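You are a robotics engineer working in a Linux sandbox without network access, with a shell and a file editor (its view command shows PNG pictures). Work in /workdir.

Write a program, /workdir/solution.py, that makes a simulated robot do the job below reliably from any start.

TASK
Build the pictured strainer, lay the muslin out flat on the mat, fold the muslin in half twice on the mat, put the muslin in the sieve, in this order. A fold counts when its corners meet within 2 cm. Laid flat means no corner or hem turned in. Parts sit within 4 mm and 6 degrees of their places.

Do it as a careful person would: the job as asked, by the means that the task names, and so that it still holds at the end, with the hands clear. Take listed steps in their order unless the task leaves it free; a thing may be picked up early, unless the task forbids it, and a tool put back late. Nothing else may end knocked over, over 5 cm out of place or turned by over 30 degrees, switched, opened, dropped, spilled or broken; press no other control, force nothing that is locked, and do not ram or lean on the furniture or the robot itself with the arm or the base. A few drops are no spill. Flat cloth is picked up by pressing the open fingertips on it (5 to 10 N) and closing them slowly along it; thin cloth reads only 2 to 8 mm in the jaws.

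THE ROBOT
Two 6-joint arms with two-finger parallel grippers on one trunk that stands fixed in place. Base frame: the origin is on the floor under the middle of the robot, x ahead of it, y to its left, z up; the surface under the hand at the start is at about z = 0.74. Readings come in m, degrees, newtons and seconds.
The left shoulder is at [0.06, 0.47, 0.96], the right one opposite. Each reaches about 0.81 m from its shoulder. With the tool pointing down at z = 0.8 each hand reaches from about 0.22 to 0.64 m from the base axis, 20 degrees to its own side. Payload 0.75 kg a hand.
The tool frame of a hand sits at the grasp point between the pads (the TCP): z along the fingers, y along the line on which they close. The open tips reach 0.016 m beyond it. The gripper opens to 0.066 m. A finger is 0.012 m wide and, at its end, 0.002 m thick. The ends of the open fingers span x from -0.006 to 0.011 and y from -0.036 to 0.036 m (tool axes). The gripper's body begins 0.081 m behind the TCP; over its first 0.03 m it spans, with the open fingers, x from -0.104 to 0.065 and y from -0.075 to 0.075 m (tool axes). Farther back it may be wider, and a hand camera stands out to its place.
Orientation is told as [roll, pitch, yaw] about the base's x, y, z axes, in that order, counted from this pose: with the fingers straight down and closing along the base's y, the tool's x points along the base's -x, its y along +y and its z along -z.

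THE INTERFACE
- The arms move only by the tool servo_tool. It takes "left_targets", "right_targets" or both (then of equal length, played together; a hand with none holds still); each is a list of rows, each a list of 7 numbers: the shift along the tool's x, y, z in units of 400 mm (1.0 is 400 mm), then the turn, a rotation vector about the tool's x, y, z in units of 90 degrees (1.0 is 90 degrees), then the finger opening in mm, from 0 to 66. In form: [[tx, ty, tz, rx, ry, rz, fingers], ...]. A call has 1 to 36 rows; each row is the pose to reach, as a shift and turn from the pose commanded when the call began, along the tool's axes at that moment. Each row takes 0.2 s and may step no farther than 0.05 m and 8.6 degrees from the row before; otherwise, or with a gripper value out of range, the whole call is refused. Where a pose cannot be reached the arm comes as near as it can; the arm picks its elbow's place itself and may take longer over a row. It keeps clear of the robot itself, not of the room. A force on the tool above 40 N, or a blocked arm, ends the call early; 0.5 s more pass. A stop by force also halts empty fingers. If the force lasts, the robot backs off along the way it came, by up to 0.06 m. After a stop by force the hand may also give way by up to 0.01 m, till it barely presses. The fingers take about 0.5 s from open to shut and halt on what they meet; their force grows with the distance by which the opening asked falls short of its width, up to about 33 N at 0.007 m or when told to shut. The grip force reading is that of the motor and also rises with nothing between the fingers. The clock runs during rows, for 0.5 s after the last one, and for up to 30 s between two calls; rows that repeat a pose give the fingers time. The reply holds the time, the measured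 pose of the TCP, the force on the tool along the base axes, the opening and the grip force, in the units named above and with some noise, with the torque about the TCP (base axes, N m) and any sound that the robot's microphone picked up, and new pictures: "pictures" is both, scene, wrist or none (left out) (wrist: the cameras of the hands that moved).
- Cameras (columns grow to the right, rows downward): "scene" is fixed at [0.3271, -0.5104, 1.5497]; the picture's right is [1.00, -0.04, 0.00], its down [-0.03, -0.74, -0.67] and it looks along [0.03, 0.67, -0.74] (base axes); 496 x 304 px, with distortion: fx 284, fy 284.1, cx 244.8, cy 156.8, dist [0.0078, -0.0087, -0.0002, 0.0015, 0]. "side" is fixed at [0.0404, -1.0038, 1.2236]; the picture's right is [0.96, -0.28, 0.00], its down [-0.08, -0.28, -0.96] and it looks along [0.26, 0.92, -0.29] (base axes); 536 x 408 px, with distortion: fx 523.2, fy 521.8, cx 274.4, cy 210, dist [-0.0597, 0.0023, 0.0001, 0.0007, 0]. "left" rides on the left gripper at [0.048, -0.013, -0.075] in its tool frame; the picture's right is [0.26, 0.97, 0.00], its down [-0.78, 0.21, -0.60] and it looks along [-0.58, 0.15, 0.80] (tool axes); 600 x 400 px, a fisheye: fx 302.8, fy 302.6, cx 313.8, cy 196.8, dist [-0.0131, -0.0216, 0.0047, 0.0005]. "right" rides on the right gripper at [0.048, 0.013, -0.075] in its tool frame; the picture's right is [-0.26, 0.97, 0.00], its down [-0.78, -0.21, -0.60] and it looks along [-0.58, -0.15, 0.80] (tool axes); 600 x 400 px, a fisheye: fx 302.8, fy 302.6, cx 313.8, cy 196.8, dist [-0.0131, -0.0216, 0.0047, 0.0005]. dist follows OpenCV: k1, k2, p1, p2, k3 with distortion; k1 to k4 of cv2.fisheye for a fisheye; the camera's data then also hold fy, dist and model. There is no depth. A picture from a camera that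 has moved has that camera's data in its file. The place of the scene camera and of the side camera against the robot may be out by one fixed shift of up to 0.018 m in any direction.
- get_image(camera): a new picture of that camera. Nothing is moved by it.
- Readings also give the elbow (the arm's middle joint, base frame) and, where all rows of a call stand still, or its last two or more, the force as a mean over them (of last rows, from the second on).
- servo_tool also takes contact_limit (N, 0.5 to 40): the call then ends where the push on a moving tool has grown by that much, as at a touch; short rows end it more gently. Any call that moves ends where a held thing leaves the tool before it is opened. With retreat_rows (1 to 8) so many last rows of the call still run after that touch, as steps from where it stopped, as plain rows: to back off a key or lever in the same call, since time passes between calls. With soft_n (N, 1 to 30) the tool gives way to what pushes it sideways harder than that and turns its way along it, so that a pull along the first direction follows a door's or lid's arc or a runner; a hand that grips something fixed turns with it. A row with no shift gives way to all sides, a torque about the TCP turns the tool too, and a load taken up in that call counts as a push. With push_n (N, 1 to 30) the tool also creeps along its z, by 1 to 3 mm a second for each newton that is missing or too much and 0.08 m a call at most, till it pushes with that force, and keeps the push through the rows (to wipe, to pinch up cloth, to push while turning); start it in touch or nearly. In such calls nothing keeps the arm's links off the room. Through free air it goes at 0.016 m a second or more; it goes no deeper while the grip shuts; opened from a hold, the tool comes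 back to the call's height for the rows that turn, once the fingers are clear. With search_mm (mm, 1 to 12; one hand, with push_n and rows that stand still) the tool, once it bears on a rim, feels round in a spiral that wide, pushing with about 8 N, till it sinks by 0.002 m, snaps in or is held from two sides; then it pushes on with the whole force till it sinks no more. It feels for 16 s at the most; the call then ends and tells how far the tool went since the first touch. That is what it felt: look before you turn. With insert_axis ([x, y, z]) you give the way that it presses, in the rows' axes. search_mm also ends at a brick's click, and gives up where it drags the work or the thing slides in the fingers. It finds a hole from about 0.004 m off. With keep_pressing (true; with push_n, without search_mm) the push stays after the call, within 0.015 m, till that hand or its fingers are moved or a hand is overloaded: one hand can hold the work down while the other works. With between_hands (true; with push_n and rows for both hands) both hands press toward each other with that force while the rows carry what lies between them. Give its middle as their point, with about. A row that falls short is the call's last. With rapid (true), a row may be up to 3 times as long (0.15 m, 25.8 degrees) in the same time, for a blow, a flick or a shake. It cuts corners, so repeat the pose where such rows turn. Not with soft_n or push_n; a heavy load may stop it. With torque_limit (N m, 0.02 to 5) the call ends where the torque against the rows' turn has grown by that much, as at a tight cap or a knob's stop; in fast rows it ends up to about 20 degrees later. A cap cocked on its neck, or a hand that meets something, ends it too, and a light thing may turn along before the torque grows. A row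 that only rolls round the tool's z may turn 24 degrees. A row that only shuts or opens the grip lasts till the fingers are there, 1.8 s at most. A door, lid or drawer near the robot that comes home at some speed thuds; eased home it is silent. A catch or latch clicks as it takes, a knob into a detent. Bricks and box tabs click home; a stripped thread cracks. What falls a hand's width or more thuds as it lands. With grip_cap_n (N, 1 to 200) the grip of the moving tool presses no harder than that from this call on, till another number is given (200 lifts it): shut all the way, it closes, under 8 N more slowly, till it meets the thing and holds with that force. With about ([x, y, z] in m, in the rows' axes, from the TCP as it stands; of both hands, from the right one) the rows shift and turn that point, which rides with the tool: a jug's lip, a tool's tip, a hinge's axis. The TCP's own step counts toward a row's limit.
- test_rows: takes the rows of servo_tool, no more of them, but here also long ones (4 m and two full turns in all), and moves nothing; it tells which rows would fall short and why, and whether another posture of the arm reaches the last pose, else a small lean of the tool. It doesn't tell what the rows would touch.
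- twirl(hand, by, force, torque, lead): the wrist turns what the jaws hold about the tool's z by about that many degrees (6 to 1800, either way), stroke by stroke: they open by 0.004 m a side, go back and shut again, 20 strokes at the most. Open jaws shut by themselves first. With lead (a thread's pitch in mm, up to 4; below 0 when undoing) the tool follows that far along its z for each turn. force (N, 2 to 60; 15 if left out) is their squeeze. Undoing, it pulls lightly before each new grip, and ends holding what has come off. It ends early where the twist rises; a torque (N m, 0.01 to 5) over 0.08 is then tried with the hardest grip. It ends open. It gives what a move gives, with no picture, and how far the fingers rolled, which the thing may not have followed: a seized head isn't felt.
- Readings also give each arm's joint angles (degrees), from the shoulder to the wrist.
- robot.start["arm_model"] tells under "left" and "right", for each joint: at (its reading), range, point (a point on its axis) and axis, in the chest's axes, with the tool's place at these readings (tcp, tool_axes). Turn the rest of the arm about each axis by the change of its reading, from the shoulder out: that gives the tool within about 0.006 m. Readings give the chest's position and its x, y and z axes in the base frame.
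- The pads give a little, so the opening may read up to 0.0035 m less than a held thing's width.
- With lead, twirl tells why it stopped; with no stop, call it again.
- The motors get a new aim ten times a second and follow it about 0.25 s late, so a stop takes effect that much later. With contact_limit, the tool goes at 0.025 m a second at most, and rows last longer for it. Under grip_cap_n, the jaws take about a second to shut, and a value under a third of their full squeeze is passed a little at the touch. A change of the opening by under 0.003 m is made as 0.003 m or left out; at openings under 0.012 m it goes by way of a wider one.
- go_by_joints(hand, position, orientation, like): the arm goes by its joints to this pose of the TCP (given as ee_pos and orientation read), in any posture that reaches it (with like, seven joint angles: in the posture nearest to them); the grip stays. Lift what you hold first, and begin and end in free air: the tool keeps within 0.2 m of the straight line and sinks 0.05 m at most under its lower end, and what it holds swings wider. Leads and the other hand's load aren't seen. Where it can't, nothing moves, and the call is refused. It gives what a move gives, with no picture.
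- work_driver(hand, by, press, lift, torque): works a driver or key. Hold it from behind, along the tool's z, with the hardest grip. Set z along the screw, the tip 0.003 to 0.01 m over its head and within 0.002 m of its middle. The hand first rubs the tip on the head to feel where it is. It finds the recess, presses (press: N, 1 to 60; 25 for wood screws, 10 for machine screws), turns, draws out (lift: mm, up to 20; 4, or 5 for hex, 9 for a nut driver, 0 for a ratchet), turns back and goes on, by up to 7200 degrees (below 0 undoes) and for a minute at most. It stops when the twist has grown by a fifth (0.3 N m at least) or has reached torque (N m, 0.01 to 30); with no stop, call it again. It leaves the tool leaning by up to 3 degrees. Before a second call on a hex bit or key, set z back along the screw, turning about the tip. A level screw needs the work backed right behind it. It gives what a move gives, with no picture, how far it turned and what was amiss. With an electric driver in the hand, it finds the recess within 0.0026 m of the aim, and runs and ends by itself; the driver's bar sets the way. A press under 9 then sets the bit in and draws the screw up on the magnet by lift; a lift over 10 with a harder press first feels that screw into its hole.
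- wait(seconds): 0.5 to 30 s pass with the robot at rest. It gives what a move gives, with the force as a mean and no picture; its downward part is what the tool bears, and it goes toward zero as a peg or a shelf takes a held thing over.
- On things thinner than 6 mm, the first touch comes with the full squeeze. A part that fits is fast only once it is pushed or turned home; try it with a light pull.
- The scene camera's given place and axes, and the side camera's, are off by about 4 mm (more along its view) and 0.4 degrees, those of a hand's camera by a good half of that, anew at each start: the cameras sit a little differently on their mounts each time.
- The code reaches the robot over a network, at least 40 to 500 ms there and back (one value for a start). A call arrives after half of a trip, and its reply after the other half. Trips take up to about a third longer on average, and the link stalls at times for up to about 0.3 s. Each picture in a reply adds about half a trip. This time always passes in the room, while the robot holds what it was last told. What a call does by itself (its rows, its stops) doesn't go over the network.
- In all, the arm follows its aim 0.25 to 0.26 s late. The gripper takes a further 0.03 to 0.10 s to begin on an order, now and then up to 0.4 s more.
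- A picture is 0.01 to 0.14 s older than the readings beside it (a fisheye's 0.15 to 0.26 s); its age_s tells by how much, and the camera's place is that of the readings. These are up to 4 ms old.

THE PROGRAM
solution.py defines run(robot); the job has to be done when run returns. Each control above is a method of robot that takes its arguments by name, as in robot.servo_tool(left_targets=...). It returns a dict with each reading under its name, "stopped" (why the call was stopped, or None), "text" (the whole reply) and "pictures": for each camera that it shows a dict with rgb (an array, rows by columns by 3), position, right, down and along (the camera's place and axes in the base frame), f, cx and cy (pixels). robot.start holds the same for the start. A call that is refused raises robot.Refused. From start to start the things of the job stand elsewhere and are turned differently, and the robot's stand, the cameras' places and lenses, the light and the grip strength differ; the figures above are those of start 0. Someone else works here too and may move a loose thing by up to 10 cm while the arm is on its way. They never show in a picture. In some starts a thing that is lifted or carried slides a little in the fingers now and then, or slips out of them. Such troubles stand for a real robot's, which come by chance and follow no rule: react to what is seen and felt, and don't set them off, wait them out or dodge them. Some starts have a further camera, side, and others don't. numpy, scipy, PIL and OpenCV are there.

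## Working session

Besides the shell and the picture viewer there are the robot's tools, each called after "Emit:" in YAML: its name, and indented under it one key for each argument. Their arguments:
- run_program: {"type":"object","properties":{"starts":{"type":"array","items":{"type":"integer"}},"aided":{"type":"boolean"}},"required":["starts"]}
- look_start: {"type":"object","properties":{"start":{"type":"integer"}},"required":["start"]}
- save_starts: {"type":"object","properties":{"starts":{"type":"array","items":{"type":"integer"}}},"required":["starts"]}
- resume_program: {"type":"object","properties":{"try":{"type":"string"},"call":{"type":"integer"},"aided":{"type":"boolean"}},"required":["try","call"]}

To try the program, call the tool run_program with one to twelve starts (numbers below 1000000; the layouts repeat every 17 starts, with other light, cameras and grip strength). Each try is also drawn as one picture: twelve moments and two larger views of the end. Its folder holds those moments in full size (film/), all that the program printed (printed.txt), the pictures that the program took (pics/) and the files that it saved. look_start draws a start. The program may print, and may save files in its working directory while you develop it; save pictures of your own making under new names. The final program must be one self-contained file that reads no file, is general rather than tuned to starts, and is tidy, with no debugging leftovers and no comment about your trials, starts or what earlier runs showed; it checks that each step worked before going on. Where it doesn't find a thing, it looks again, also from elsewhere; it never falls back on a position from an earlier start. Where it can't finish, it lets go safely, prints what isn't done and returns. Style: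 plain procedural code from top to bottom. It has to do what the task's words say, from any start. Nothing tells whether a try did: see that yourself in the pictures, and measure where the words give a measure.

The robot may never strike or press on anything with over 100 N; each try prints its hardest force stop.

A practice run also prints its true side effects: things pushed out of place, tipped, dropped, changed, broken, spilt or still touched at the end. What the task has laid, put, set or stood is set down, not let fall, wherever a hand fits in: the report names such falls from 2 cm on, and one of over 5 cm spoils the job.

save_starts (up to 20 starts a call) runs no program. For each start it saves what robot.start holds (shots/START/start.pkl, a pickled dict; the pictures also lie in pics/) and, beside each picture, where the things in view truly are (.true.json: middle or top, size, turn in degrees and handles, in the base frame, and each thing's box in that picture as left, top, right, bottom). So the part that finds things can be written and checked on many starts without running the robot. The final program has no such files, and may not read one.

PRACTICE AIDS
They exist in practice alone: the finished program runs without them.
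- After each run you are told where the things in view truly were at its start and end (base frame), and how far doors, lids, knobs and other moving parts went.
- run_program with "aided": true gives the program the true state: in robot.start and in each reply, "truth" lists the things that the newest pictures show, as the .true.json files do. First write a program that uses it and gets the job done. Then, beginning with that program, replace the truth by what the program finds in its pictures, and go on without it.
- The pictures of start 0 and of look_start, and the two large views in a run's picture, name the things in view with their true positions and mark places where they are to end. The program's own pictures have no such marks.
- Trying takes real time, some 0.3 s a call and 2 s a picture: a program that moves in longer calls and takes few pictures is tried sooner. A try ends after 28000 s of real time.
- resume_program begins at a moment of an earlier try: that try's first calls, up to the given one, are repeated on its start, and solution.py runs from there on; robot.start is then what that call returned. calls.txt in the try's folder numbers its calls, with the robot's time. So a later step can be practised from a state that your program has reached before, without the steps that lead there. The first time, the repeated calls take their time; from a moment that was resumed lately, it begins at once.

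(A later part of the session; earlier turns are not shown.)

```bash
cd /workdir && cat src/80_main.py && cat ed1.py | head -20 && cat mk && grep -n "# DEV" src/*.py | wc -l
```

```text
# ---------------------------------------------------------------- the job

STEPS = ["build the strainer", "lay the muslin out flat", "fold it in half twice", "put it in the sieve"]


def touch_mat(w, hands):
    frame = lay_frame(w)
    feel_height(w, {hand: hold_pose(w, hand, apply(frame, [-0.03, SIDES[hand] * 0.1, 0.0]), yaw_of(frame)) for hand in hands}, MAT_TOP)


def turn_to_mat(w):
    """Calibrate both arms on the mat, by sight and by touch."""
    for name in ["dish", "can", *POSTS]:
        w["blocks"].pop(name, None)
    w["cloth_limit"] = footprint("base", place_of(w, "base"))[:, 1].min()
    recheck(w, "mat", 0.36)
    middle = place_of(w, "mat")[:3, 3]
    for turn, distance, least in ((1.0, 0.33, 0.55), (-1.75, 0.4, 0.42)):
        poses = {hand: watch_pose(w, hand, middle, SIDES[hand] * turn, distance, least) for hand in HANDS}
        for view in watch(w, {hand: T for hand, T in poses.items() if T is not None}):
            observe(w, view, "mat", mat_shape)
    touch_mat(w, HANDS)


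def serve_muslin(w):
    """Lay the muslin out, fold it twice and put it in the sieve; begin again wherever a step is seen to have failed."""
    for _ in range(6):
        w["left to do"] = STEPS[1:]
        cloth = lay_flat(w)
        print("FLAT")  # DEV
        w["left to do"] = STEPS[2:]
        ends = fold_first(w, cloth)
        if ends and fold_second(w, ends):
            print("FOLDED")  # DEV
            w["left to do"] = STEPS[3:]
            if put_in_sieve(w):
                w["left to do"] = []
                return
        print("AGAIN")  # DEV
    raise GiveUp("the folds do not come out true")


def restore_mat(w, home):
    """Slide the bare mat back if handling the muslin has shifted it."""
    for push in (9.0, 15.0):
        recheck(w, "mat", 0.36)
        middle = place_of(w, "mat")[:3, 3]
        print("mat off", (home - middle) * 1e3)  # DEV
        if np.linalg.norm(home - middle) < 0.03:
            break
        drag(w, [(middle, (home - middle) * [1, 1, 0], home - middle)], push)


def stand_clear(w):
    """Set down what a hand may still hold, and take both hands out of the way."""
    regain_aims(w, HANDS)
    for hand in HANDS:
        if w[hand]["grip"] == 0 and holds_cloth(w, hand):
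            T = tool(w, hand)
            move(w, hand, raised(T, MAT_TOP + 0.003 - tip_of(T)[2]), step=0.01, contact_limit=12.0)
            regain_aims(w, [hand])
            set_grips(w, [hand], 1000 * w[hand]["opening"] + 16)
            rise(w, [hand], 0.08)
    travel(w, {hand: park(w, hand) for hand in HANDS})


def run(robot):
    w = new_world(robot)
    w["left to do"] = STEPS
    try:
        regain_aims(w, HANDS)
        survey(w)
        touch_mat(w, ["left"])
        build_strainer(w)
        w["left to do"] = STEPS[1:]
        turn_to_mat(w)
        home = place_of(w, "mat")[:3, 3]
        serve_muslin(w)
        restore_mat(w, home)
    except (GiveUp, robot.Refused) as trouble:
        print("Stopped:", trouble)
    try:
        stand_clear(w)
    except (GiveUp, robot.Refused) as trouble:
        print("The hands could not be parked:", trouble)
    print("Not done: " + "; ".join(w["left to do"]) if w["left to do"] else "Done.")
from e2 import *
F='70_fold'
import glob
f=glob.glob('src/70_*')[0]; p=glob.glob('src/63_*')[0]
def rp(file,a,b):
    s=open(file).read(); assert s.count(a)==1,(a,s.count(a)); open(file,'w').write(s.replace(a,b))
rp(f,'STAGGER, OVERLAP, END_INSET = 0.042,','STAGGER, OVERLAP, END_INSET = 0.04,')
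rp(f,'if corner.min() < -0.035:','if np.any(corner < (-0.035, -0.021)):')
rp(f,'0.012 * end["way"] + 0.002 * end["aside"]','0.015 * end["way"] + 0.002 * end["aside"]')
rp(f,'"short": 0.028 + np.clip(0.8 * (lengths[k] - 0.133), -0.012, 0.015)}','"short": 0.031 + np.clip(0.6 * (lengths[k] - 0.135), -0.01, 0.012)}')
rp(f,'> 0.4 * zone.sum()','> 0.22 * zone.sum()')
rp(f,'''    cloth_state(w, "trued")  # DEV
    drag(w, [(beyond(end, -0.011, -0.013), np.zeros(3), end["way"]) for end in ends.values()], 5.0)
    return ends''','''    press_ends(w, ends.values())
    return ends''')
rp(f,'''def strip_places(w, trail):''','''def press_ends(w, ends):
    """Press the corners down at these ends of a fold."""
    cloth_state(w, "trued")  # DEV
    drag(w, [(beyond(end, -0.011, -0.013), np.zeros(3), end["way"]) for end in ends], 5.0)

#!/bin/bash
cat src/[1-8]*.py devc.py "$@" dev.py > solution.py && python3 -c "import ast;ast.parse(open('solution.py').read())"
58
```

```bash
cd /workdir && cat src/10_geom.py src/20_arm.py
```

```text
import itertools

import cv2
import numpy as np

TABLE, TABLE_EDGE = 0.74, 0.222
HANDS = ("left", "right")
SIDES = {"left": 1.0, "right": -1.0}
DOWN = np.diag([-1.0, 1.0, -1.0])
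UP = np.array([0.0, 0.0, 1.0])


class GiveUp(Exception):
    """A step cannot be finished."""


# ---------------------------------------------------------------- poses

def rot(vector):
    return cv2.Rodrigues(np.asarray(vector, float))[0]


def rotvec(R):
    skew = np.array([R[2, 1] - R[1, 2], R[0, 2] - R[2, 0], R[1, 0] - R[0, 1]]) / 2
    sine, cosine = np.linalg.norm(skew), (np.trace(R) - 1) / 2
    if cosine < -0.99:
        return cv2.Rodrigues(np.ascontiguousarray(R))[0].ravel()
    return skew * np.arctan2(sine, cosine) / max(sine, 1e-15)


def pose(R=np.eye(3), p=(0, 0, 0)):
    T = np.eye(4)
    T[:3, :3], T[:3, 3] = R, p
    return T


def inv(T):
    return pose(T[:3, :3].T, -T[:3, :3].T @ T[:3, 3])


def apply(T, points):
    return np.asarray(points, float) @ T[:3, :3].T + T[:3, 3]


def from6(v):
    return pose(rot(v[3:]), v[:3])


def to6(T):
    return np.r_[T[:3, 3], rotvec(T[:3, :3])]


def upright(x, y, z, yaw=0.0):
    return pose(rot(UP * yaw), (x, y, z))


def shifted(T, shift):
    return pose(T[:3, :3], T[:3, 3] + shift)


def raised(T, height):
    return shifted(T, UP * height)


def yaw_of(T):
    return np.arctan2(T[1, 0], T[0, 0])


def lean_of(axis):
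    """The rotation vector that turns the vertical into this axis."""
    return unit(np.cross(UP, axis)) * np.arccos(np.clip(axis[2], -1, 1))


def wrap(angle, period=2 * np.pi):
    return (angle + period / 2) % period - period / 2


def unit(v):
    return v / (np.linalg.norm(v, axis=-1, keepdims=True) + 1e-12)


def heading(angle):
    return np.array([np.cos(angle), np.sin(angle), 0.0])


def bearing(v):
    return np.arctan2(v[1], v[0])


def tool_axes(yaw=0.0, pitch=0.0, roll=0.0):
    return rot(UP * yaw) @ rot([0, pitch, 0]) @ rot([roll, 0, 0]) @ DOWN


def between(A, B, share):
    turn = rotvec(A[:3, :3].T @ B[:3, :3])
    return pose(A[:3, :3] @ rot(turn * share), A[:3, 3] + (B[:3, 3] - A[:3, 3]) * share)


def spread(*sigmas):
    return np.diag(np.concatenate([np.atleast_1d(s) for s in sigmas]) ** 2.0)


# ---------------------------------------------------------------- arms

JOINTS = [0, 1, 3, 4, 5, 6]
OPEN = 66.0
STIFFNESS = np.degrees([4.2, 4.2, 3.8, 2.2, 2.2, 2.2])


def chain(arm, q):
    """The tool's pose at the joint angles q, and its Jacobian."""
    T, points, axes = np.eye(4), [], []
    for axis, point, turn in zip(arm["axes"], arm["points"], q - arm["at"]):
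        points.append(apply(T, point))
        axes.append(T[:3, :3] @ axis)
        R = rot(axis * turn)
        T = T @ pose(R, point - R @ point)
    T = T @ arm["tool"]
    return T, np.c_[np.cross(axes, T[:3, 3] - np.array(points)), axes].T


def solve_joints(arm, T, q):
    """Joint angles near q that put the tool at T, or None."""
    for _ in range(40):
        now, J = chain(arm, q)
        miss = np.r_[T[:3, 3] - now[:3, 3], rotvec(T[:3, :3] @ now[:3, :3].T)]
        if np.abs(miss).max() < 2e-6:
            return q
        step = np.linalg.solve(J.T @ J + 1e-7 * np.eye(6), J.T @ miss)
        q = q + step * min(1.0, 0.3 / np.abs(step).max())
        q[2] = max(q[2], np.radians(13.0))
    return None


def fresh_joints(arm, T):
    """Joint angles for T with the elbow up and the wrist bent down, or None."""
    side = SIDES[arm["hand"]]
    way = bearing(apply(T, [0, 0, -0.2]) - arm["points"][1])
    roll = wrap(np.arctan2(-T[0, 1], T[1, 1]) - way)
    return solve_joints(arm, T, np.array([-side * way, 0.3, 1.3, 0.0, 1.3, side * roll]))


def reachable(arm, T):
    q = fresh_joints(arm, T)
    return (q is not None and q[2] > np.radians(30.0) and q[4] > np.radians(15.0)
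            and bool(np.all((q > arm["range"][:, 0] + 0.1) & (q < arm["range"][:, 1] - 0.1))))


def within_reach(arm, T):
    """T, drawn toward the shoulder if the arm is too short for it."""
    span = apply(T, [0, 0, -0.2]) - arm["points"][1]
    return shifted(T, -unit(span) * max(np.linalg.norm(span) - 0.598, 0.0))


def new_arm(start, hand):
    model, chest = start["arm_model"][hand], np.array(start["chest position"])
    axes = rot(rotvec(np.array(model["tool_axes"]).T @ DOWN)) @ DOWN
    return {"hand": hand, "at": np.radians(model["at"])[JOINTS], "range": np.radians(model["range"])[JOINTS],
            "axes": unit(np.array(model["axis"])[JOINTS]), "points": np.array(model["point"])[JOINTS] + chest,
            "tool": pose(axes, np.array(model["tcp"]) + chest),
            "trim": np.zeros((2, 6)), "load": 0.0, "grip": OPEN, "lost_aim": True}


def take_readings(w, reply):
    w["reply"] = reply
    for hand in HANDS:
        arm = w[hand]
        roll, pitch, yaw = np.radians(reply[hand + "_orientation"])
        arm["read"] = pose(tool_axes(yaw, pitch, roll), reply[hand + "_ee_pos"])
        coarse = np.radians(reply[hand + "_joint angles"])[JOINTS]
        fine = solve_joints(arm, arm["read"], coarse)
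        arm["q"] = fine if fine is not None and np.abs(fine - coarse).max() < 0.02 else coarse
        arm["opening"] = reply[hand + "_opening"]
        arm["force"] = np.array(reply.get(hand + "_mean force", reply[hand + "_wrist_force"]))


def arm_errors(w, hand, state=None):
    """What the filter holds of an arm: its joints' errors, its camera mount's error, and its height error."""
    own = (w["state"] if state is None else state)[13 * HANDS.index(hand):]
    return own[:6], own[6:12], own[12]


def tool(w, hand, q=None, state=None):
    """Where the tool truly is at these joint readings."""
    joints, _, height = arm_errors(w, hand, state)
    return raised(chain(w[hand], (w[hand]["q"] if q is None else q) + joints)[0], height)


def readings_for(w, hand, T, near):
    """The joint readings at which the tool truly is at T."""
    joints, _, height = arm_errors(w, hand)
    q = solve_joints(w[hand], within_reach(w[hand], raised(T, -height)), near + joints)
    if q is None:
        raise GiveUp("the %s arm cannot reach %s" % (hand, np.round(T[:3, 3], 2)))
    return q - joints


def reset_aim(w, hand):
    """Stay in place by an absolute command, after which the arm's aim is known again."""
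    arm = w[hand]
    q = arm["q"] - softness(arm, arm["q"])[0]
    aim = chain(arm, q)[0]
    R = aim[:3, :3] @ DOWN
    angles = np.degrees([np.arctan2(R[2, 1], R[2, 2]), -np.arcsin(R[2, 0]), np.arctan2(R[1, 0], R[0, 0])])
    try:
        take_readings(w, w["robot"].go_by_joints(hand=hand, position=aim[:3, 3].tolist(), orientation=angles.tolist(),
                                                 like=np.insert(np.degrees(q), 2, 0.0).tolist()))
    except w["robot"].Refused:
        return
    arm["aim"], arm["lost_aim"] = aim, False


def regain_aims(w, hands):
    for hand in hands:
        if w[hand]["lost_aim"]:
            reset_aim(w, hand)


def play(w, aims, grips, **options):
    """Send each hand's list of aims and openings; tell whether they all ran."""
    count = len(next(iter(aims.values())))
    for first in range(0, count, 36):
        rows = {}
        for hand in aims:
            steps = [to6(inv(w[hand]["aim"]) @ T) for T in aims[hand][first:first + 36]]
            rows[hand + "_targets"] = [[*map(float, v[:3] / 0.4), *map(float, v[3:] / (np.pi / 2)), float(g)]
                                       for v, g in zip(steps, grips[hand][first:])]
        shown = options.get("pictures", "none") if first + 36 >= count else "none"
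        reply = w["robot"].servo_tool(**rows, **{**options, "pictures": shown})
        take_readings(w, reply)
        for hand in aims:
            arm = w[hand]
            arm["aim"], arm["grip"] = aims[hand][:first + 36][-1], grips[hand][:first + 36][-1]
            if reply["stopped"] or "push_n" in options or hand + " hand out of reach" in reply["text"]:
                arm["aim"], arm["lost_aim"] = arm["read"], True
            if reply["stopped"]:
                arm["grip"] = grips[hand][0]
        if reply["stopped"]:
            return False
    return True


def split_turn(arm, T):
    """A tool's lean as a rotation vector, and its yaw counted from the way that the arm reaches out."""
    lean = lean_of(-T[:3, 2])
    R, way = rot(-lean) @ T[:3, :3], bearing(apply(T, [0, 0, -0.2]) - arm["points"][1])
    return np.r_[lean[:2], way + wrap(np.arctan2(-R[0, 1], R[1, 1]) - way)]


def turn_between(arm, A, B):
    return np.linalg.norm(split_turn(arm, B) - split_turn(arm, A))


def swung(arm, A, B, share):
    """A pose on the way from A to B, turning the way round that the wrist allows."""
    turn = split_turn(arm, A) * (1 - share) + split_turn(arm, B) * share
    return pose(rot([turn[0], turn[1], 0.0]) @ tool_axes(turn[2]), A[:3, 3] + (B[:3, 3] - A[:3, 3]) * share)


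def lay_path(w, starts, goals, step):
    """Cut the straight lines through each hand's goals into rows, the same number for all hands."""
    paths = {hand: [starts[hand]] for hand in goals}
    for leg in range(len(next(iter(goals.values())))):
        ends = {hand: (paths[hand][-1], goals[hand][leg]) for hand in goals}
        count = max(max(np.linalg.norm(B[:3, 3] - A[:3, 3]) / step, turn_between(w[hand], A, B) / min(0.125, step * 6))
                    for hand, (A, B) in ends.items())
        count = max(int(np.ceil(count)), 1)
        for hand, (A, B) in ends.items():
            paths[hand] += [swung(w[hand], A, B, k / count) for k in range(1, count + 1)]
    for path in paths.values():
        path.insert(-1, between(path[-2], path[-1], 0.7))
    return paths


def softness(arm, q):
    """How far each joint sags under gravity, and how far it trails its aim because of friction."""
    shoulder, elbow, wrist = -chain(arm, q)[1][2, [1, 2, 4]]
    torque = 19.1 * shoulder - 7.6 * elbow - 7.2 * wrist + arm["load"] * shoulder
    sag = np.array([0.0, 0.1 + 0.19 * torque, 0.25, 0.0, 0.05, 0.0])
    drag = np.array([0.12, 0.48 + 0.096 * abs(torque), 0.46, 0.08, 0.26, 0.11])
    return np.radians(sag), np.radians(drag)


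def lead_friction(w, hand, path, force):
    """Aims that make the joints follow the path in spite of their friction, and the ways they turn last."""
    arm = w[hand]
    q, slack, way, angles, ways = arm["q"], arm["q"], np.zeros(6), [], []
    for T in path:
        q = readings_for(w, hand, T, q)
        moving = np.abs(q - slack) > 0.001
        way = np.where(moving, np.sign(q - slack), way)
        slack = np.where(moving, q - way * 0.001, slack)
        angles.append(q)
        ways.append(way)
    ways[0] = ways[1]
    aims = []
    for q, turning in zip(angles + [angles[-1]] * 2, ways + [way, 0 * way]):
        sag, drag = softness(arm, q)
        trim = arm["trim"].mean(0) + turning * (arm["trim"][1] - arm["trim"][0]) / 2
        push = force @ chain(arm, q)[1][:3] / STIFFNESS
        aims.append(chain(arm, q - sag + turning * drag + trim + push)[0])
    return aims, angles[-1], way


def pressing_aim(arm, q, force):
    """The aim that makes the tool, when it rests on something at the joint readings q, bear down with this force."""
    sag, drag = softness(arm, q)
    torques = -force * chain(arm, q)[1][2]
    return chain(arm, q - sag + torques / STIFFNESS + 0.5 * drag * (np.arange(6) == 1))[0]


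def within_row_limits(w, aims):
    """Put in extra rows wherever a step is too long for one."""
    out = {hand: [w[hand]["aim"]] for hand in aims}
    for row in range(len(next(iter(aims.values())))):
        sizes = [to6(inv(out[hand][-1]) @ aims[hand][row]) for hand in aims]
        count = 1 + int(max(max(np.linalg.norm(v[:3]) / 0.048, np.linalg.norm(v[3:]) / 0.145) for v in sizes))
        for hand in aims:
            last = out[hand][-1]
            out[hand] += [between(last, aims[hand][row], k / count) for k in range(1, count + 1)]
    return {hand: rows[1:] for hand, rows in out.items()}


def move_hands(w, goals, step=0.035, grip=None, learn=False, forces=None, **options):
    """Move the tools along straight lines through their goals; tell whether the move ran to its end.

    `grip` is one opening, or each hand's openings in the last rows; `forces` is what each hand exerts on the way."""
    paths = lay_path(w, {hand: tool(w, hand) for hand in goals}, goals, step)
    plans = {hand: lead_friction(w, hand, paths[hand], forces[hand] if forces else np.zeros(3)) for hand in goals}
    aims = within_row_limits(w, {hand: plans[hand][0] for hand in goals})
    lasts = grip if isinstance(grip, dict) else {hand: [w[hand]["grip"] if grip is None else grip] for hand in goals}
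    grips = {hand: ([lasts[hand][0]] * len(aims[hand]) + lasts[hand])[-len(aims[hand]):] for hand in goals}
    done = play(w, aims, grips, **options)
    for hand, (_, wanted, way) in plans.items():
        arm = w[hand]
        if done and learn and not arm["lost_aim"]:
            limit = 0.6 * softness(arm, wanted)[1] + 0.001
            arm["trim"] = np.clip(arm["trim"] + 0.5 * (wanted - arm["q"]) * np.array([way < 0, way > 0]), -limit, limit)
    return done


def move(w, hand, *goals, **options):
    return move_hands(w, {hand: list(goals)}, **options)


def miss_of(w, hand, goal, point=(0, 0, 0)):
    """How far a point that rides with the tool is from its goal."""
    return apply(tool(w, hand), point) - apply(goal, point)


def settle(w, hand, goal, tolerance=0.001, point=(0, 0, 0), tries=4, **options):
    """Creep to the goal in free air until the readings agree with it."""
    for _ in range(tries):
        miss = miss_of(w, hand, goal, point)
        if np.linalg.norm(miss * [1, 1, 0.5]) < tolerance:
            return True
        move(w, hand, goal, step=0.008, learn=True, **options)
    return False


def set_grips(w, hands, opening, **options):
    """Change the opening while the arms stand still."""
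    return play(w, {hand: [w[hand]["aim"]] * 2 for hand in hands}, dict.fromkeys(hands, [opening] * 2), **options)
```

```bash
cd /workdir && cat src/60_cloth.py src/63_pinch.py
```

```text
# ---------------------------------------------------------------- seeing the muslin

SIDE = 0.24


def cloth_cells(w, view):
    """Which cells show muslin in this view, and which can be judged at all."""
    colour, seen = overhead(without_surroundings(w, view), MAT_TOP + 0.001)
    mat = place_of(w, "mat")
    on_mat, off_mat = covered(mat, MAT_HALF - 0.005, MAT_HALF - 0.005), ~covered(mat, MAT_HALF + 0.005, MAT_HALF + 0.005)
    red, blueness = colour[..., 0], colour[..., 2] - colour[..., 0]
    if (seen & off_mat).sum() < 200:
        blue, table_red = 60.0, 180.0
    else:
        blue = np.percentile(blueness[seen & off_mat], 65)
        table_red = np.median(red[seen & off_mat & (blueness > 0.6 * blue)])
    dark = table_red / 1.36
    if (seen & on_mat).sum() > 2000:
        dark = min(np.percentile(red[seen & on_mat], 15) * 1.05, dark * 1.15)
    white = np.percentile(red[seen], 99.5) if seen.any() else 255.0
    pale = blueness < 0.42 * blue
    bright = red > dark + max(0.4 * (white - dark), 0.2 * dark)
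    cloth = np.where(on_mat, bright, pale & np.where(off_mat, red > 0.6 * dark, bright))
    arm = cv2.dilate((red < 0.6 * dark).astype(np.uint8), disc(2)) > 0
    beside = MAP_XY[..., 1] < w["cloth_limit"]
    return cloth, seen & ~arm & beside & (on_mat | (table_red < 232) & (MAP_XY[..., 0] > TABLE_EDGE))


def find_cloth(w, views):
    """The muslin's outline as all these views agree on it, or None."""
    votes = [cloth_cells(w, view) for view in views]
    judged = np.any([seen for _, seen in votes], 0)
    mask = tidy(np.all([cloth | ~seen for cloth, seen in votes], 0) & judged)
    for area, points in patches(mask):
        cells = tuple(np.round((points - MAP_START) / CELL).astype(int).T)
        cut = cv2.dilate(np.pad(~judged, 1, constant_values=True).astype(np.uint8), disc(3))[1:-1, 1:-1][cells] > 0
        if 0.08 < area / SIDE ** 2 < 1.25 and cut.mean() < 0.45 and np.ptp(points, axis=0).max() < 1.6 * SIDE:
            return {"outline": evenly(points), "share": area / SIDE ** 2, "cut": points[cut],
                    "middle": np.r_[middle_of(points), MAT_TOP]}
    return None


def middle_of(points):
    moments = cv2.moments(points.astype(np.float32))
    return np.array([moments["m10"], moments["m01"]]) / moments["m00"]


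def evenly(points, step=0.002):
    """A closed outline, smoothed and cut into equal steps."""
    points = sum(np.roll(points, k, 0) for k in (-1, 0, 1)) / 3
    closed = np.vstack([points, points[:1]])
    length = np.r_[0, np.cumsum(np.linalg.norm(np.diff(closed, axis=0), axis=1))]
    return np.stack([np.interp(np.arange(0, length[-1], step), length, closed[:, k]) for k in (0, 1)], 1)


def fit_line(points):
    """A point on the best line, its direction along the points' order, and their scatter about it."""
    middle = points.mean(0)
    _, sizes, axes = np.linalg.svd(points - middle, full_matrices=False)
    return middle, axes[0] * np.sign(axes[0] @ (points[-1] - points[0])), sizes[1] / np.sqrt(len(points))


def cross2(a, b):
    return a[..., 0] * b[..., 1] - a[..., 1] * b[..., 0]


def jutting_points(cloth):
    """The places where the outline juts out, each with the way into the cloth and how much it is like a true corner."""
    outline, found = cloth["outline"], []
    before, after = unit(outline - np.roll(outline, 9, 0)), unit(np.roll(outline, -9, 0) - outline)
    turn = np.arctan2(cross2(before, after), (before * after).sum(1))
    for k in np.flatnonzero((turn > 0.45) & (turn >= np.max([np.roll(turn, k) for k in range(-9, 10)], 0))):
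        if len(cloth["cut"]) and np.linalg.norm(cloth["cut"] - outline[k], axis=1).min() < 0.008:
            continue
        _, first, rough_first = fit_line(np.roll(outline, -k, 0)[-20:-2])
        _, second, rough_second = fit_line(np.roll(outline, -k, 0)[3:21])
        angle = np.arctan2(cross2(first, second), first @ second)
        likeness = np.exp(-((angle - np.pi / 2) / 0.4) ** 2 - (max(rough_first, rough_second) / 0.003) ** 2
                          - (max(angle - turn[k], 0) / 0.5) ** 2)
        found.append({"point": np.r_[outline[k], MAT_TOP], "inward": bearing(after[k] - before[k] + second - first),
                      "turn": turn[k], "likeness": likeness, "index": k})
    return found


def four_sides(cloth):
    """The corners of the four-sided figure that fits the outline best, counter-clockwise, and the outline's worst miss."""
    outline = cloth["outline"]
    corners = cv2.boxPoints(cv2.minAreaRect(outline.astype(np.float32))).astype(float)
    corners = corners if cross2(corners[1] - corners[0], corners[2] - corners[1]) > 0 else corners[::-1]
    for _ in range(2):
        sides = np.roll(corners, -1, 0) - corners
        depth = cross2(unit(sides), outline[:, None] - corners)
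        along = ((outline[:, None] - corners) * sides).sum(2) / (sides ** 2).sum(1)
        lines = []
        for k in range(4):
            own = (np.abs(depth).argmin(1) == k) & (np.abs(along[:, k] - 0.5) < 0.4)
            if own.sum() < 8:
                return corners, 1.0
            lines.append(fit_line(outline[own][np.argsort(along[own, k])])[:2])
        corners = np.array([a + u * cross2(b - a, v) / cross2(u, v) for (a, u), (b, v) in zip(lines[-1:] + lines, lines)])
    depth = cross2(unit(np.roll(corners, -1, 0) - corners), outline[:, None] - corners)
    missing = np.linalg.norm(outline[:, None] - corners, axis=2).min(0)
    return corners, max(np.abs(depth.min(1)).max(), 0.7 * missing.max())


def corner_gaps(cloth):
    """The corners of the whole square that fits the outline best, and how far the outline falls short of each."""
    corners = four_sides(cloth)[0]
    spokes = ((corners - corners.mean(0)) @ [1, 1j] * (-1j) ** np.arange(4)).sum()
    ideal = (SIDE + 0.002) / np.sqrt(2) * spokes / abs(spokes) * 1j ** np.arange(4)
    ideal = np.c_[corners.mean(0) + np.c_[ideal.real, ideal.imag], np.full(4, MAT_TOP)]
    return ideal, np.array([max(-depth_in(cloth, corner), 0.0) for corner in ideal])


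def side_lengths(corners):
    return np.linalg.norm(np.roll(corners, -1, 0) - corners, axis=1)


def depth_in(cloth, point):
    """How far a point lies inside the muslin's outline."""
    return cv2.pointPolygonTest(1000 * cloth["outline"].astype(np.float32), (1000 * point[0], 1000 * point[1]), True) / 1000


def on_mat_by(w, point):
    """How far a point lies inside the mat's edge."""
    return MAT_HALF - np.abs(apply(inv(place_of(w, "mat")), [point[0], point[1], MAT_TOP])[:2]).max()


def corners_of(cloth):
    return np.c_[four_sides(cloth)[0], np.full(4, MAT_TOP)]


def bluntness(cloth):
    """How far the outline falls short of each corner of its own four-sided figure."""
    return np.array([max(-depth_in(cloth, corner), 0.0) for corner in corners_of(cloth)])


def lies_flat(cloth, slack):
    """Whether the outline is the muslin's whole square, with no corner short or blunt."""
    return (cloth["share"] > 1.03 - 4 * slack and side_lengths(corners_of(cloth)).min() > SIDE - 0.007
            and corner_gaps(cloth)[1].max() < 0.0115 + slack and bluntness(cloth).max() < 0.0105 + slack)


def has_folds(cloth, count):
    """Whether the outline is that of the muslin folded in half once, or twice."""
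    corners, miss = four_sides(cloth)
    over = np.sort(side_lengths(corners)) - (SIDE / 2, SIDE / 2, SIDE / count, SIDE / count)
    return (miss < 0.015 and cloth["share"] < 0.5 ** count + 0.036
            and bool(np.all((over > -0.016) & (over < (0.011, 0.011, 0.021, 0.021)))))


def look_at_cloth(w, target):
    """Find the muslin near the target, with both cameras if both hands reach there."""
    views, mat_seen = [], on_mat_by(w, target) < 0
    loosen(w, "mat", 0.004, 0.025)
    for turn, distance in ((1.75, 0.42), (0.2, 0.38), (-1.0, 0.38)):
        poses = {hand: watch_pose(w, hand, target, -SIDES[hand] * turn, distance, 0.42 if turn > 1 else 0.0) for hand in HANDS}
        if turn < 1 or target[1] < -0.15 or poses["left"] is None:
            poses["left"] = park(w, "left")
        if poses["right"] is None:
            poses["right"] = park(w, "right")
        new = watch(w, poses)
        views += new
        mat_seen = any([observe(w, view, "mat", mat_shape) for view in new]) or mat_seen
        if not mat_seen and len(views) > 1:
            mat_seen = locate(w, "mat", views, MAT_TOP, 0.0004)
        cloth = find_cloth(w, views)
        if cloth is not None and len(cloth["cut"]) < 8:
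            break
        if cloth is not None:
            target = cloth["middle"]
    return cloth


def search_cloth(w):
    """Find the muslin: on the mat or where the hands last left it, else anywhere on the free part of the table."""
    mat = place_of(w, "mat")[:3, 3]
    beside = [np.r_[x, y, MAT_TOP] for x, y in ((0.52, -0.22), (0.34, -0.26), (0.46, -0.46), (0.6, 0.02))]
    first = [mat] if w["on_mat"] else []
    for target in first + beside + [mat]:
        cloth = look_at_cloth(w, target)
        if cloth is not None:
            w["on_mat"] = on_mat_by(w, cloth["middle"]) > -0.04
            print("seen", round(cloth["share"], 3), four_sides(cloth)[1], side_lengths(four_sides(cloth)[0]), "gaps", (corner_gaps(cloth)[1] * 1e3).round(), (bluntness(cloth) * 1e3).round(), len(cloth["cut"])); cloth_state(w, "seen")  # DEV
            return cloth
    raise GiveUp("cannot find the muslin")


# ---------------------------------------------------------------- pinching the muslin
# A style tells where the outer and the inner finger start and where they meet, counted inward from the muslin's edge,
# and how much lower the outer one stands. A scoop sweeps the outer finger along the mat against the inner one, and
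# takes all layers by a short tab; a ridge has both fingers on the cloth, and gathers its top layer alone.

SCOOP, RIDGE = (-0.007, 0.021, 0.021, 0.0016), (0.006, 0.048, 0.027, 0.0)
PINCH_PUSH, HEM_INSET = 7.0, 0.008


def level_pose(w, hand, spot, yaw, tilt):
    """The most upright pose with both fingertips on the spot, tipped by the rotation vector `tilt`, and its cost; or None."""
    for pitch in sorted(np.radians(np.arange(-50, 51, 5)), key=abs):
        T = raised(at_tip(rot(tilt) @ tool_axes(yaw, pitch), spot), 0.006 * abs(np.sin(pitch)))
        if fits(w, hand, T, 0.006) and fits(w, hand, raised(T, 0.04), 0.006):
            return (pitch / 0.6) ** 2 + 0.1 * wrap(yaw - outward(w, hand, spot)) ** 2, T
    return None


def grasps_at(w, hand, edge, way, style):
    """The ways for a hand to pinch in this style from the edge point inward along `way`: its poses open and shut."""
    outer, inner, meet, lower = style
    spot = edge + (outer + inner) / 2 * way
    spot[2] = (MAT_TOP if on_mat_by(w, edge + inner * way) > 0 else TABLE) + 0.001
    level = (on_mat_by(w, edge + outer * way) > 0) == (spot[2] > MAT_TOP)
    tilt = np.cross(way, UP) * lower / (inner - outer) * (1.0 if level else 0.4)
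    return [{"hand": hand, "cost": cost + 0.5 * (lower > 0.002 and not level), "way": way, "style": style, "pose": T,
             "held": shifted(T, (meet - (outer + inner) / 2) * way)}
            for cost, T in filter(None, (level_pose(w, hand, spot, bearing(way) + flip, tilt) for flip in (-np.pi / 2, np.pi / 2)))]


def closing_pose(grasp, opening):
    """The pose at this opening. On several layers the tool tips as it closes, so that the outer finger stays on the mat."""
    T, lower = between(grasp["held"], grasp["pose"], opening / opening_for(grasp)), 1000 * grasp["style"][3]
    tilt = min(lower / max(opening, 1.0), 0.2) - lower / opening_for(grasp) if lower > 2 else 0.0
    return at_tip(rot(np.cross(grasp["way"], UP) * tilt) @ T[:3, :3], tip_of(T))


def on_one_level(w, edge, way, style):
    """Whether the mat's edge leaves the fingers free to close in this style."""
    outer, inner = (on_mat_by(w, edge + far * way) for far in style[:2])
    return max(outer, inner) < -0.006 or inner > 0.006 and outer > (0.001 if style[0] > 0 else -0.016)


def edge_grasps(w, hand, cloth, point, way, style):
    """The ways for a hand to pinch the muslin's edge near a point, closing along `way`."""
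    for aside in sorted(np.arange(-0.024, 0.025, 0.002), key=abs):
        track = [point + aside * np.cross(UP, way) + far * way for far in np.arange(-0.01, 0.02, 0.001)]
        edge = next((spot for spot in track if depth_in(cloth, spot) > 0.0005), None)
        if edge is None or depth_in(cloth, edge + style[1] * way) < HEM_INSET:
            continue
        for extra, own in enumerate([style] + [(*np.add(RIDGE[:3], deeper), 0.0) for deeper in np.arange(0.0, 0.035, 0.006)]):
            if on_one_level(w, edge, way, own):
                return [dict(grasp, cost=grasp["cost"] + 20 * abs(aside) + 0.6 * extra + (extra > 0))
                        for grasp in grasps_at(w, hand, edge, way, own)]
        break
    return []


def widened(grasp):
    """The grasp to try where this one came up empty."""
    outer, inner, meet, lower = grasp["style"]
    more = min(0.012 if outer < 0 else 0.016, 0.065 - (inner - outer))
    out, along = (0.15 * more, 0.85 * more) if outer < 0 else (more / 2, 0.0)
    style, way = (outer - out, inner + more - out, meet + along, lower), grasp["way"]
    axes = rot(np.cross(way, UP) * (lower / (inner - outer + more) - lower / (inner - outer))) @ grasp["pose"][:3, :3]
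    return dict(grasp, style=style, pose=at_tip(axes, tip_of(grasp["pose"]) + (more / 2 - out) * way),
                held=at_tip(axes, tip_of(grasp["held"]) + along * way))


def opening_for(grasp):
    return 1000 * (grasp["style"][1] - grasp["style"][0])


def holds_cloth(w, hand):
    return w[hand]["opening"] > 0.0008


def close_on_cloth(w, grasps):
    """Press the open fingertips down, close them slowly, and lift a little."""
    touch_down(w, {hand: grasp["pose"] for hand, grasp in grasps.items()})
    press(w, PINCH_PUSH, {hand: [opening_for(grasp)] for hand, grasp in grasps.items()})
    for h, g in grasps.items(): print('pressed', h, g["style"], miss_of(w, h, g["pose"], TIP) * 1e3, w[h]['force'], np.degrees(split_turn(w[h], g["pose"])).round())  # DEV
    goals, grips = {}, {}
    for hand, grasp in grasps.items():
        grips[hand] = [*np.linspace(opening_for(grasp), 13.0, 6), 0.0, 0.0, 0.0]
        sunk = miss_of(w, hand, grasp["pose"], TIP)[2]
        goals[hand] = [raised(closing_pose(grasp, grip), sunk) for grip in grips[hand][1:7]]
    forces = {hand: grasp.get("lead", 0.0) * grasp["way"] - PINCH_PUSH * UP for hand, grasp in grasps.items()}
    if not move_hands(w, goals, step=0.012, grip=grips, forces=forces):
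        press(w, PINCH_PUSH, dict.fromkeys(grasps, [0.0] * 2))
    for h, g in grasps.items(): print('shut', h, w[h]['opening'], miss_of(w, h, g["held"], TIP) * 1e3, w[h]['force'])  # DEV
    for _ in range(3):
        if move_hands(w, {hand: [raised(grasp["held"], 0.025)] for hand, grasp in grasps.items()}, step=0.012, grip=0.0):
            break
    print('lifted', [w[h]['opening'] for h in grasps])  # DEV
    regain_aims(w, grasps)


def in_turns(w, tasks):
    """Deal out tasks, each a dict with its hand and pose: two at a time where there is room for both hands."""
    tasks = list(tasks)
    while tasks:
        first = tasks.pop(0)
        partners = [k for k, task in enumerate(tasks) if task["hand"] != first["hand"]
                    and clearance(w, {own["hand"]: own["pose"] for own in (first, task)}) > 0.005]
        yield {task["hand"]: task for task in [first] + [tasks.pop(k) for k in partners[:1]]}


def park_others(w, hands):
    for hand in HANDS:
        if hand not in hands and np.linalg.norm(miss_of(w, hand, park(w, hand))) > 0.03:
            travel(w, {hand: park(w, hand)})


def come_over(w, poses, grips):
    """Bring these hands down to just above their poses, with the other one out of the way."""
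    park_others(w, poses)
    travel(w, {hand: raised(T, 0.08) for hand, T in poses.items()}, {hand: [raised(T, 0.014)] for hand, T in poses.items()},
           grip=grips, learn=True)


def pinch(w, grasps, again=True):
    """Take the muslin with these grasps, and again with wider ones where they come up empty; tell whether all hold it."""
    come_over(w, {hand: grasp["pose"] for hand, grasp in grasps.items()},
              {hand: [opening_for(grasp)] for hand, grasp in grasps.items()})
    close_on_cloth(w, grasps)
    empty = {hand: widened(grasp) for hand, grasp in grasps.items() if not holds_cloth(w, hand)}
    if again and empty and clearance(w, {hand: grasp["pose"] for hand, grasp in empty.items()}) > 0:
        grasps.update(empty)
        move_hands(w, {hand: [raised(grasp["pose"], 0.016)] for hand, grasp in empty.items()},
                   grip={hand: [opening_for(grasp)] for hand, grasp in empty.items()})
        close_on_cloth(w, empty)
    if all(holds_cloth(w, hand) for hand in grasps):
        return True
    w["missed_at"] += [tip_of(grasp["held"]) for hand, grasp in grasps.items() if not holds_cloth(w, hand)]
    move_hands(w, {hand: [raised(grasp["held"], 0.003)] for hand, grasp in grasps.items()}, step=0.012)
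    let_go(w, {hand: -grasp["way"] for hand, grasp in grasps.items()})
    return False


def carry(w, routes, step):
    """Take the muslin along the routes; if it slips, go on with what is still held. Tell whether it all arrived."""
    if not move_hands(w, routes, step=step) and any(holds_cloth(w, hand) for hand in routes):
        regain_aims(w, routes)
        move_hands(w, {hand: route[-1:] for hand, route in routes.items()}, step=step)
    return all(holds_cloth(w, hand) for hand in routes)


def let_go(w, aways, stroke=0.03, force=0.0, poses=None, opening=16.0):
    """Open the fingers and stroke them off the muslin, each hand its own way, so that the tab it held lies down."""
    poses = poses or {hand: tool(w, hand) for hand in aways}
    w["let_go_at"] = np.mean([tip_of(T) for T in poses.values()], 0)
    set_grips(w, aways, min(opening, 16.0))
    ends = {}
    for hand, away in aways.items():
        steps = [shifted(poses[hand], share * stroke * away) for share in (1.0, 0.75, 0.5, 0.25, 0.0)]
        ends[hand] = next((T for T in steps if fits(w, hand, T, 0.002)), steps[-1])
    for goals, options in (({hand: [T] for hand, T in ends.items()}, {"step": 0.008, "forces": dict.fromkeys(ends, -force * UP)}),
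                           ({hand: [raised(T, 0.07)] for hand, T in ends.items()}, {})):
        for _ in range(3):
            if move_hands(w, goals, grip=opening, **options):
                break
        print("stroked", *[(h, miss_of(w, h, goals[h][0], TIP) * 1e3, w[h]["force"]) for h in goals]) if options else 0  # DEV


def hand_at(w, point):
    return "left" if point[1] > place_of(w, "mat")[1, 3] else "right"


def drag_task(w, point, shift, along):
    """The nearer hand's pose to draw this point by the shift, its fingers' broad side along `along`; or None."""
    for hand in sorted(HANDS, key=lambda hand: hand != hand_at(w, point)):
        way = outward(w, hand, point)
        for yaw in (way + wrap(bearing(along) - way, np.pi), way):
            T = hold_pose(w, hand, point + shift / 2, yaw, margin=0.015)
            if T is not None:
                return {"hand": hand, "pose": shifted(T, 0.002 * UP - shift / 2), "shift": shift}
    return None


def drag(w, drags, push=3.0):
    """Press the shut fingertips on each point and draw it along; a drag is given as to `drag_task`."""
    for tasks in in_turns(w, filter(None, (drag_task(w, *own) for own in drags))):
        poses = {hand: task["pose"] for hand, task in tasks.items()}
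        come_over(w, poses, dict.fromkeys(tasks, [0.0]))
        touch_down(w, poses)
        goals = {hand: [shifted(tool(w, hand), task["shift"])] for hand, task in tasks.items()}
        move_hands(w, goals, step=0.005, forces={hand: push * (0.7 * unit(task["shift"]) - UP) for hand, task in tasks.items()})
        for h in tasks: print("dragged", h, (tasks[h]["shift"] * 1e3).round(), (miss_of(w, h, goals[h][0], TIP) * 1e3).round(1), w[h]["force"][2])  # DEV
        rise(w, tasks, 0.04)
        cloth_state(w, "dragged")  # DEV
```

```bash
cd /workdir && cat src/65_handle.py; grep -n "# DEV" src/[345]*.py | cut -c1-220
```

```text
# ---------------------------------------------------------------- laying the muslin out

IRON = 2.5
DEEP_RIDGE = (0.028, 0.066, 0.047, 0.0)


def is_near(jut, points):
    return float(any(np.linalg.norm((jut["point"] - point)[:2]) < 0.05 for point in points))


def trail_route(w, hand, T):
    """Poses that lift the muslin from the pinch at T and trail it down across the mat, toward the hand's side; or None."""
    along, yaw = np.array([0.0, SIDES[hand], 0.0]), split_turn(w[hand], T)[2]
    for nearer in np.arange(0.0, 0.1, 0.015):
        middle = place_of(w, "mat")[:3, 3] + [-0.6 * nearer, -0.025, 0.0]
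        points = [tip_of(T) + UP * 0.25, middle + (nearer - 0.13) * along + UP * (0.35 - nearer),
                  middle + (nearer - 0.13) * along + UP * (0.27 - nearer), middle + 0.09 * along + UP * 0.05,
                  middle + 0.12 * along + UP * 0.006]
        route = [hold_pose(w, hand, point, yaw) for point in points]
        if all(step is not None for step in route):
            return route
    return None


def trail_out(w, grasp, route):
    """Pinch the muslin with one hand, and take it along its trail route."""
    hand = grasp["hand"]
    if pinch(w, {hand: grasp}):
        carry(w, {hand: route}, 0.035)
        w.update(held_at=[], missed_at=[], on_mat=True, folded_twice=False)
        let_go(w, {hand: np.array([0.0, SIDES[hand], 0.0])})


def draw_out(w, cloth):
    """Lift the muslin by its loose corner if it is folded, else by the tip that hung lowest, and lay it out over the mat."""
    style, last = (DEEP_RIDGE, -20.0) if w["folded_twice"] else (SCOOP, 8.0)
    options = [(jut["turn"] + 2 * jut["likeness"] - 0.3 * (grasp["cost"] + skew ** 2) - is_near(jut, w["missed_at"])
                + last * np.linalg.norm(jut["point"] - w["let_go_at"]) * w["on_mat"] + w["chance"].uniform(0, 0.2), grasp)
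               for hand in HANDS for jut in jutting_points(cloth) for skew in (0.0, 0.5, -0.5)
               for grasp in edge_grasps(w, hand, cloth, jut["point"], heading(jut["inward"] + skew), style)]
    for _, grasp in sorted(options, key=lambda option: -option[0]):
        route = trail_route(w, grasp["hand"], grasp["held"])
        if route is not None:
            trail_out(w, grasp, route)
            return
    w["folded_twice"] = False


def lay_frame(w):
    """Where the muslin is to lie: on the mat, turned and shifted a little toward where the hands reach its corners best."""
    mat = place_of(w, "mat")
    yaw = wrap(yaw_of(mat), np.pi / 2)
    turn = np.clip(0.4 * yaw, -0.14, 0.14)
    return upright(*mat[:3, 3], yaw - turn) @ pose(p=[0.0, 0.1 * abs(turn) - 0.017, 0.0])


def lay_route(w, hand, plan, grasp, width, run_up=0.0):
    """A hand's poses from holding the muslin up, `width` from the other hand, to having trailed it down; or None."""
    inset = abs(cross2(plan["span"], tip_of(grasp["held"]) - plan["pair"][hand]["point"]))
    end = SIDE / 2 - min(inset, 0.025) if plan["hem"] else 0.07
    across = min(width / 2, 0.116) - (hand == "right") * width
    yaw = split_turn(w[hand], grasp["held"])[2] + plan["swing"]
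    route = [hold_pose(w, hand, apply(lay_frame(w), [plan["way"] * (end - behind), across, height]), yaw)
             for behind, height in ((0.27 + run_up, 0.27), (0.235 + run_up, 0.19), (0.065 + run_up / 2, 0.045), (0.0, 0.003))]
    if any(T is None or abs(split_turn(w[hand], T)[2] - yaw) > 1 for T in route):
        return None
    return route if not run_up or tip_of(route[0])[0] > TABLE_EDGE - 0.027 else None


def plan_spread(w, cloth, pair, hem):
    """How both hands pinch these two points and lay the muslin down, the same side up; or None."""
    span = pair["left"]["point"] - pair["right"]["point"]
    plan = {"pair": pair, "hem": hem, "span": unit(span), "swing": wrap(yaw_of(lay_frame(w)) + np.pi / 2 - bearing(span)),
            "way": np.sign(cross2(span, cloth["middle"] - pair["right"]["point"]))}
    options = {hand: [dict(grasp, cost=grasp["cost"] + 2 * (skew - 0.4) ** 2) for skew in (0.4, -0.4, 0.0, 0.8, 1.2, 1.57)
                      for grasp in edge_grasps(w, hand, cloth, pair[hand]["point"], -SIDES[hand] * heading(
                          bearing(span) - SIDES[hand] * plan["way"] * skew), pair[hand]["style"])] for hand in HANDS}
    tried = 0
    for both in sorted(((a, b) for a in options["left"] for b in options["right"]), key=lambda p: p[0]["cost"] + p[1]["cost"]):
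        grasps = dict(zip(HANDS, both))
        held = {hand: grasp["held"] for hand, grasp in grasps.items()}
        if any(grasp.get("useless") for grasp in both) or clearance(w, held) < 0.006:
            continue
        width = np.linalg.norm(tip_of(held["left"]) - tip_of(held["right"]))
        routes = {hand: lay_route(w, hand, plan, grasps[hand], width) for hand in HANDS}
        for hand in HANDS:
            grasps[hand]["useless"] = routes[hand] is None
        if all(routes.values()):
            routes = {hand: [raised(held[hand], 0.17)] + routes[hand] for hand in HANDS}
            if tightest(w, held, routes) > 0.003:
                return dict(plan, grasps=grasps, routes=routes, cost=both[0]["cost"] + both[1]["cost"] + 0.5 * plan["swing"] ** 2)
            tried += 1
            if tried > 4:
                break
    return None


def choose_spread(w, cloth):
    """The plan for the two points of the outline that are most like the ends of one hem, or None."""
    juts, outline, pairs = jutting_points(cloth), cloth["outline"], []
    for jut in juts:
        layered = 0.36 < cloth["share"] < 0.65 and len(w["held_at"]) and not is_near(jut, w["held_at"])
        jut["style"] = RIDGE if layered else SCOOP
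    for first in juts:
        for second in juts:
            span = second["point"] - first["point"]
            length, count = np.linalg.norm(span), (second["index"] - first["index"]) % len(outline)
            if length < 0.15 or count > len(outline) / 2:
                continue
            bulge = np.abs(cross2(unit(span), np.roll(outline, -first["index"], 0)[:count] - first["point"][:2])).max()
            hem = bulge < 0.018 and 0.19 < length < 0.262
            again = is_near(first, w["held_at"]) * is_near(second, w["held_at"])
            score = (first["likeness"] + second["likeness"] + 0.3 * (first["turn"] + second["turn"])
                     + 4 * length - 3 * (length > 0.27) + hem * (1 + 2 * max(first["likeness"], second["likeness"]))
                     - 4 * again - 0.7 * (is_near(first, w["missed_at"]) + is_near(second, w["missed_at"]))
                     + w["chance"].uniform(0, 0.2))
            if hem and cloth["share"] > 0.8:
                score += 3 * np.exp(-(min(length - SIDE, 0) / 0.012) ** 2)
                score += 3.4 * again * (cloth["share"] > 0.93 and not w["same_hem"])
            pairs += [(score, dict(zip(HANDS, pair)), hem) for pair in ((first, second), (second, first))
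                      if pair[0]["point"][1] - pair[1]["point"][1] > -0.06]
    best = None
    for score, pair, hem in sorted(pairs, key=lambda pair: -pair[0]):
        if best is not None and score < best["score"]:
            break
        plan = plan_spread(w, cloth, pair, hem)
        if plan is not None and (best is None or score - 0.3 * plan["cost"] > best["score"]):
            best = dict(plan, score=score - 0.3 * plan["cost"])
    return best


def hands_apart(w):
    return np.linalg.norm(tip_of(tool(w, "left")) - tip_of(tool(w, "right")))


def draw_taut(w, poses, step, most):
    """Move the hands apart from these poses until they lag, or are as far apart as the muslin allows."""
    along = tip_of(poses["left"]) - tip_of(poses["right"])
    for extra in np.arange(step, most - np.linalg.norm(along) + step / 2, step):
        move_hands(w, {hand: [shifted(poses[hand], SIDES[hand] * unit(along) * extra / 2)] for hand in HANDS}, step=0.012)
        lag = np.linalg.norm(along) + extra - hands_apart(w)
        print("stretch", round(hands_apart(w), 4), round(lag * 1e3, 1), w["left"]["opening"], w["right"]["opening"])  # DEV
        if lag > 0.007 or not all(holds_cloth(w, hand) for hand in HANDS):
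            break


def spread_out(w, cloth, plan):
    """Lift the muslin with both hands, draw it taut, and trail it down on the mat."""
    grasps, routes = plan["grasps"], plan["routes"]
    if not pinch(w, grasps):
        return
    held = carry(w, {hand: routes[hand][:2] for hand in HANDS}, 0.035)
    if held:
        draw_taut(w, {hand: routes[hand][1] for hand in HANDS}, 0.014 if plan["hem"] else 0.022,
                  SIDE - 0.008 if cloth["share"] > 0.75 else 1.15 * SIDE)
        plan["hem"] = hands_apart(w) < SIDE + 0.005 and (plan["hem"] or hands_apart(w) > 0.18)
        for run_up in (0.07, 0.05, 0.03, 0.0) if plan["hem"] else (0.0,):
            taut = {hand: lay_route(w, hand, plan, grasps[hand], hands_apart(w) - 0.004, run_up) for hand in HANDS}
            if all(taut.values()) and tightest(w, {hand: tool(w, hand) for hand in HANDS}, taut) > 0:
                routes = taut
                print("drag", run_up)  # DEV
                break
    cloth_state(w, "hanging")  # DEV
    held = carry(w, {hand: routes[hand][-4:] for hand in HANDS}, 0.024)
    cloth_state(w, "down")  # DEV
    w.update(same_hem=all(is_near(jut, w["held_at"]) for jut in plan["pair"].values()), missed_at=[],
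             held_at=[tip_of(tool(w, hand)) for hand in HANDS])
    let_go(w, {hand: -rot(UP * plan["swing"]) @ grasps[hand]["way"] for hand in HANDS}, 0.036, IRON * held,
           {hand: routes[hand][-1] for hand in HANDS})


def draw_corners_out(w, cloth, corners, short):
    """Draw the muslin out to those of these four corners that are marked as short."""
    sides, drags = unit(np.roll(corners, -1, 0) - corners), []
    for corner, inward in zip(corners[short], unit(sides - np.roll(sides, 1, 0))[short]):
        edge = np.r_[min(cloth["outline"], key=lambda point: np.linalg.norm(point - corner[:2])), MAT_TOP]
        drags.append((edge + 0.012 * inward, corner - edge - 0.006 * inward, inward))
    print("mend", [(d[0][:2].round(3), (d[1][:2] * 1e3).round()) for d in drags])  # DEV
    drag(w, drags)


def lay_anew(w, cloth, two_handed):
    """Lift the muslin and lay it down again: with both hands if that is wanted and they can take it, else with one."""
    in_reach = cloth["middle"][1] > place_of(w, "mat")[1, 3] - 0.2
    plan = choose_spread(w, cloth) if two_handed and in_reach and not w["folded_twice"] else None
    if plan: print("plan", round(plan["score"], 1), plan["hem"], plan["way"], round(plan["swing"], 1))  # DEV
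    if plan:
        spread_out(w, cloth, plan)
    else:
        draw_out(w, cloth)


def lay_flat(w):
    """Work on the muslin until it lies flat on the mat, and give its outline."""
    drawn, near_misses = False, 0
    for _ in range(40):
        cloth = search_cloth(w)
        corners, gaps = corner_gaps(cloth)
        on_mat = min(on_mat_by(w, corner) for corner in corners) > -0.01
        if on_mat and lies_flat(cloth, 0.0 if near_misses < 3 else 0.003):
            return cloth
        drawn = not drawn and on_mat and cloth["share"] > 0.985 and gaps.max() < 0.025
        if drawn:
            draw_corners_out(w, cloth, corners, gaps > min(0.007, gaps.max() - 0.001))
            continue
        near_misses += cloth["share"] > 0.8
        lay_anew(w, cloth, cloth["share"] <= 0.8 or near_misses % 8 > 0)
    raise GiveUp("the muslin does not lie flat")
src/35_filter.py:103:    w["last_fit"] = fit  # DEV
src/35_filter.py:104:    if not w.get("quiet"): print("observe", name, view["hand"], good, fit["hits"], round(fit["share"], 2), round(fit.get("surprise", -1), 1), w["state"][slot_of(w, name)])  # DEV
src/40_space.py:107:    if max(r[0] for r in routes) < enough: print("TIGHT", max(r[0] for r in routes))  # DEV
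src/40_space.py:118:    print("touch", hand, (tip_height(w["state"]) - height) * 1e3, np.sqrt(J @ w["doubt"] @ J) * 1e3)  # DEV
src/40_space.py:147:        print("down", *[(h, round(miss_of(w, h, T, TIP)[2] * 1e3, 1), w[h]["force"][2]) for h, T in goals.items()])  # DEV
src/50_things.py:99:    view["_scores"] = []  # DEV
src/50_things.py:109:        log.append(round(float(scores.max()), 2))  # DEV
src/50_things.py:129:    views[0]["_scores"], views[0]["_map"] = [], total / (count + 7.0)  # DEV
src/52_find.py:88:    w["quiet"] = True  # DEV
src/52_find.py:97:    w["quiet"] = False  # DEV
src/52_find.py:99:    print("locate", name, len(guesses), round(best[0]), w["state"][slot_of(w, name)])  # DEV
src/55_build.py:82:    print("at grasp", miss_of(w, "left", goal, TIP) * 1e3, w["left"]["force"])  # DEV
src/55_build.py:86:        print("gripped", w["left"]["opening"], w["reply"]["left_grasp_force"])  # DEV
src/55_build.py:119:        if not slip.any(): first = fit  # DEV
src/55_build.py:122:    print("in hand", name, first["hits"], round(first["share"], 2), round(max(o[0] for o in options), 1), (to6(max(options, key=lambda option: option[0])[1] @ inv(gripped)) * [1e3, 1e3, 1e3, 57.3, 57.
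src/55_build.py:167:    print("at entry", miss_of(w, "left", entry, foot) * 1e3, w["left"]["force"])  # DEV
src/55_build.py:171:        print("lowered", round(height * 1e3), miss_of(w, "left", goal, foot) * 1e3, w["left"]["force"])  # DEV
src/55_build.py:201:    part_state(w, name, "over", gripped)  # DEV
src/55_build.py:204:    part_state(w, name, "measured", held)  # DEV
src/55_build.py:210:        part_state(w, name, "near", held)  # DEV
src/55_build.py:238:            print("off seat", name, off[:3, 3] * 1e3, np.degrees([wrap(yaw_of(off), thing["period"] or 7), tilt_of(off)]))  # DEV
src/55_build.py:239:            part_state(w, name, "set")  # DEV
src/55_build.py:255:        print("PART", name, np.degrees(turn).round(), np.degrees(split_turn(w["left"], place_of(w, name) @ grip)).round(), grip[:3, 3])  # DEV
```

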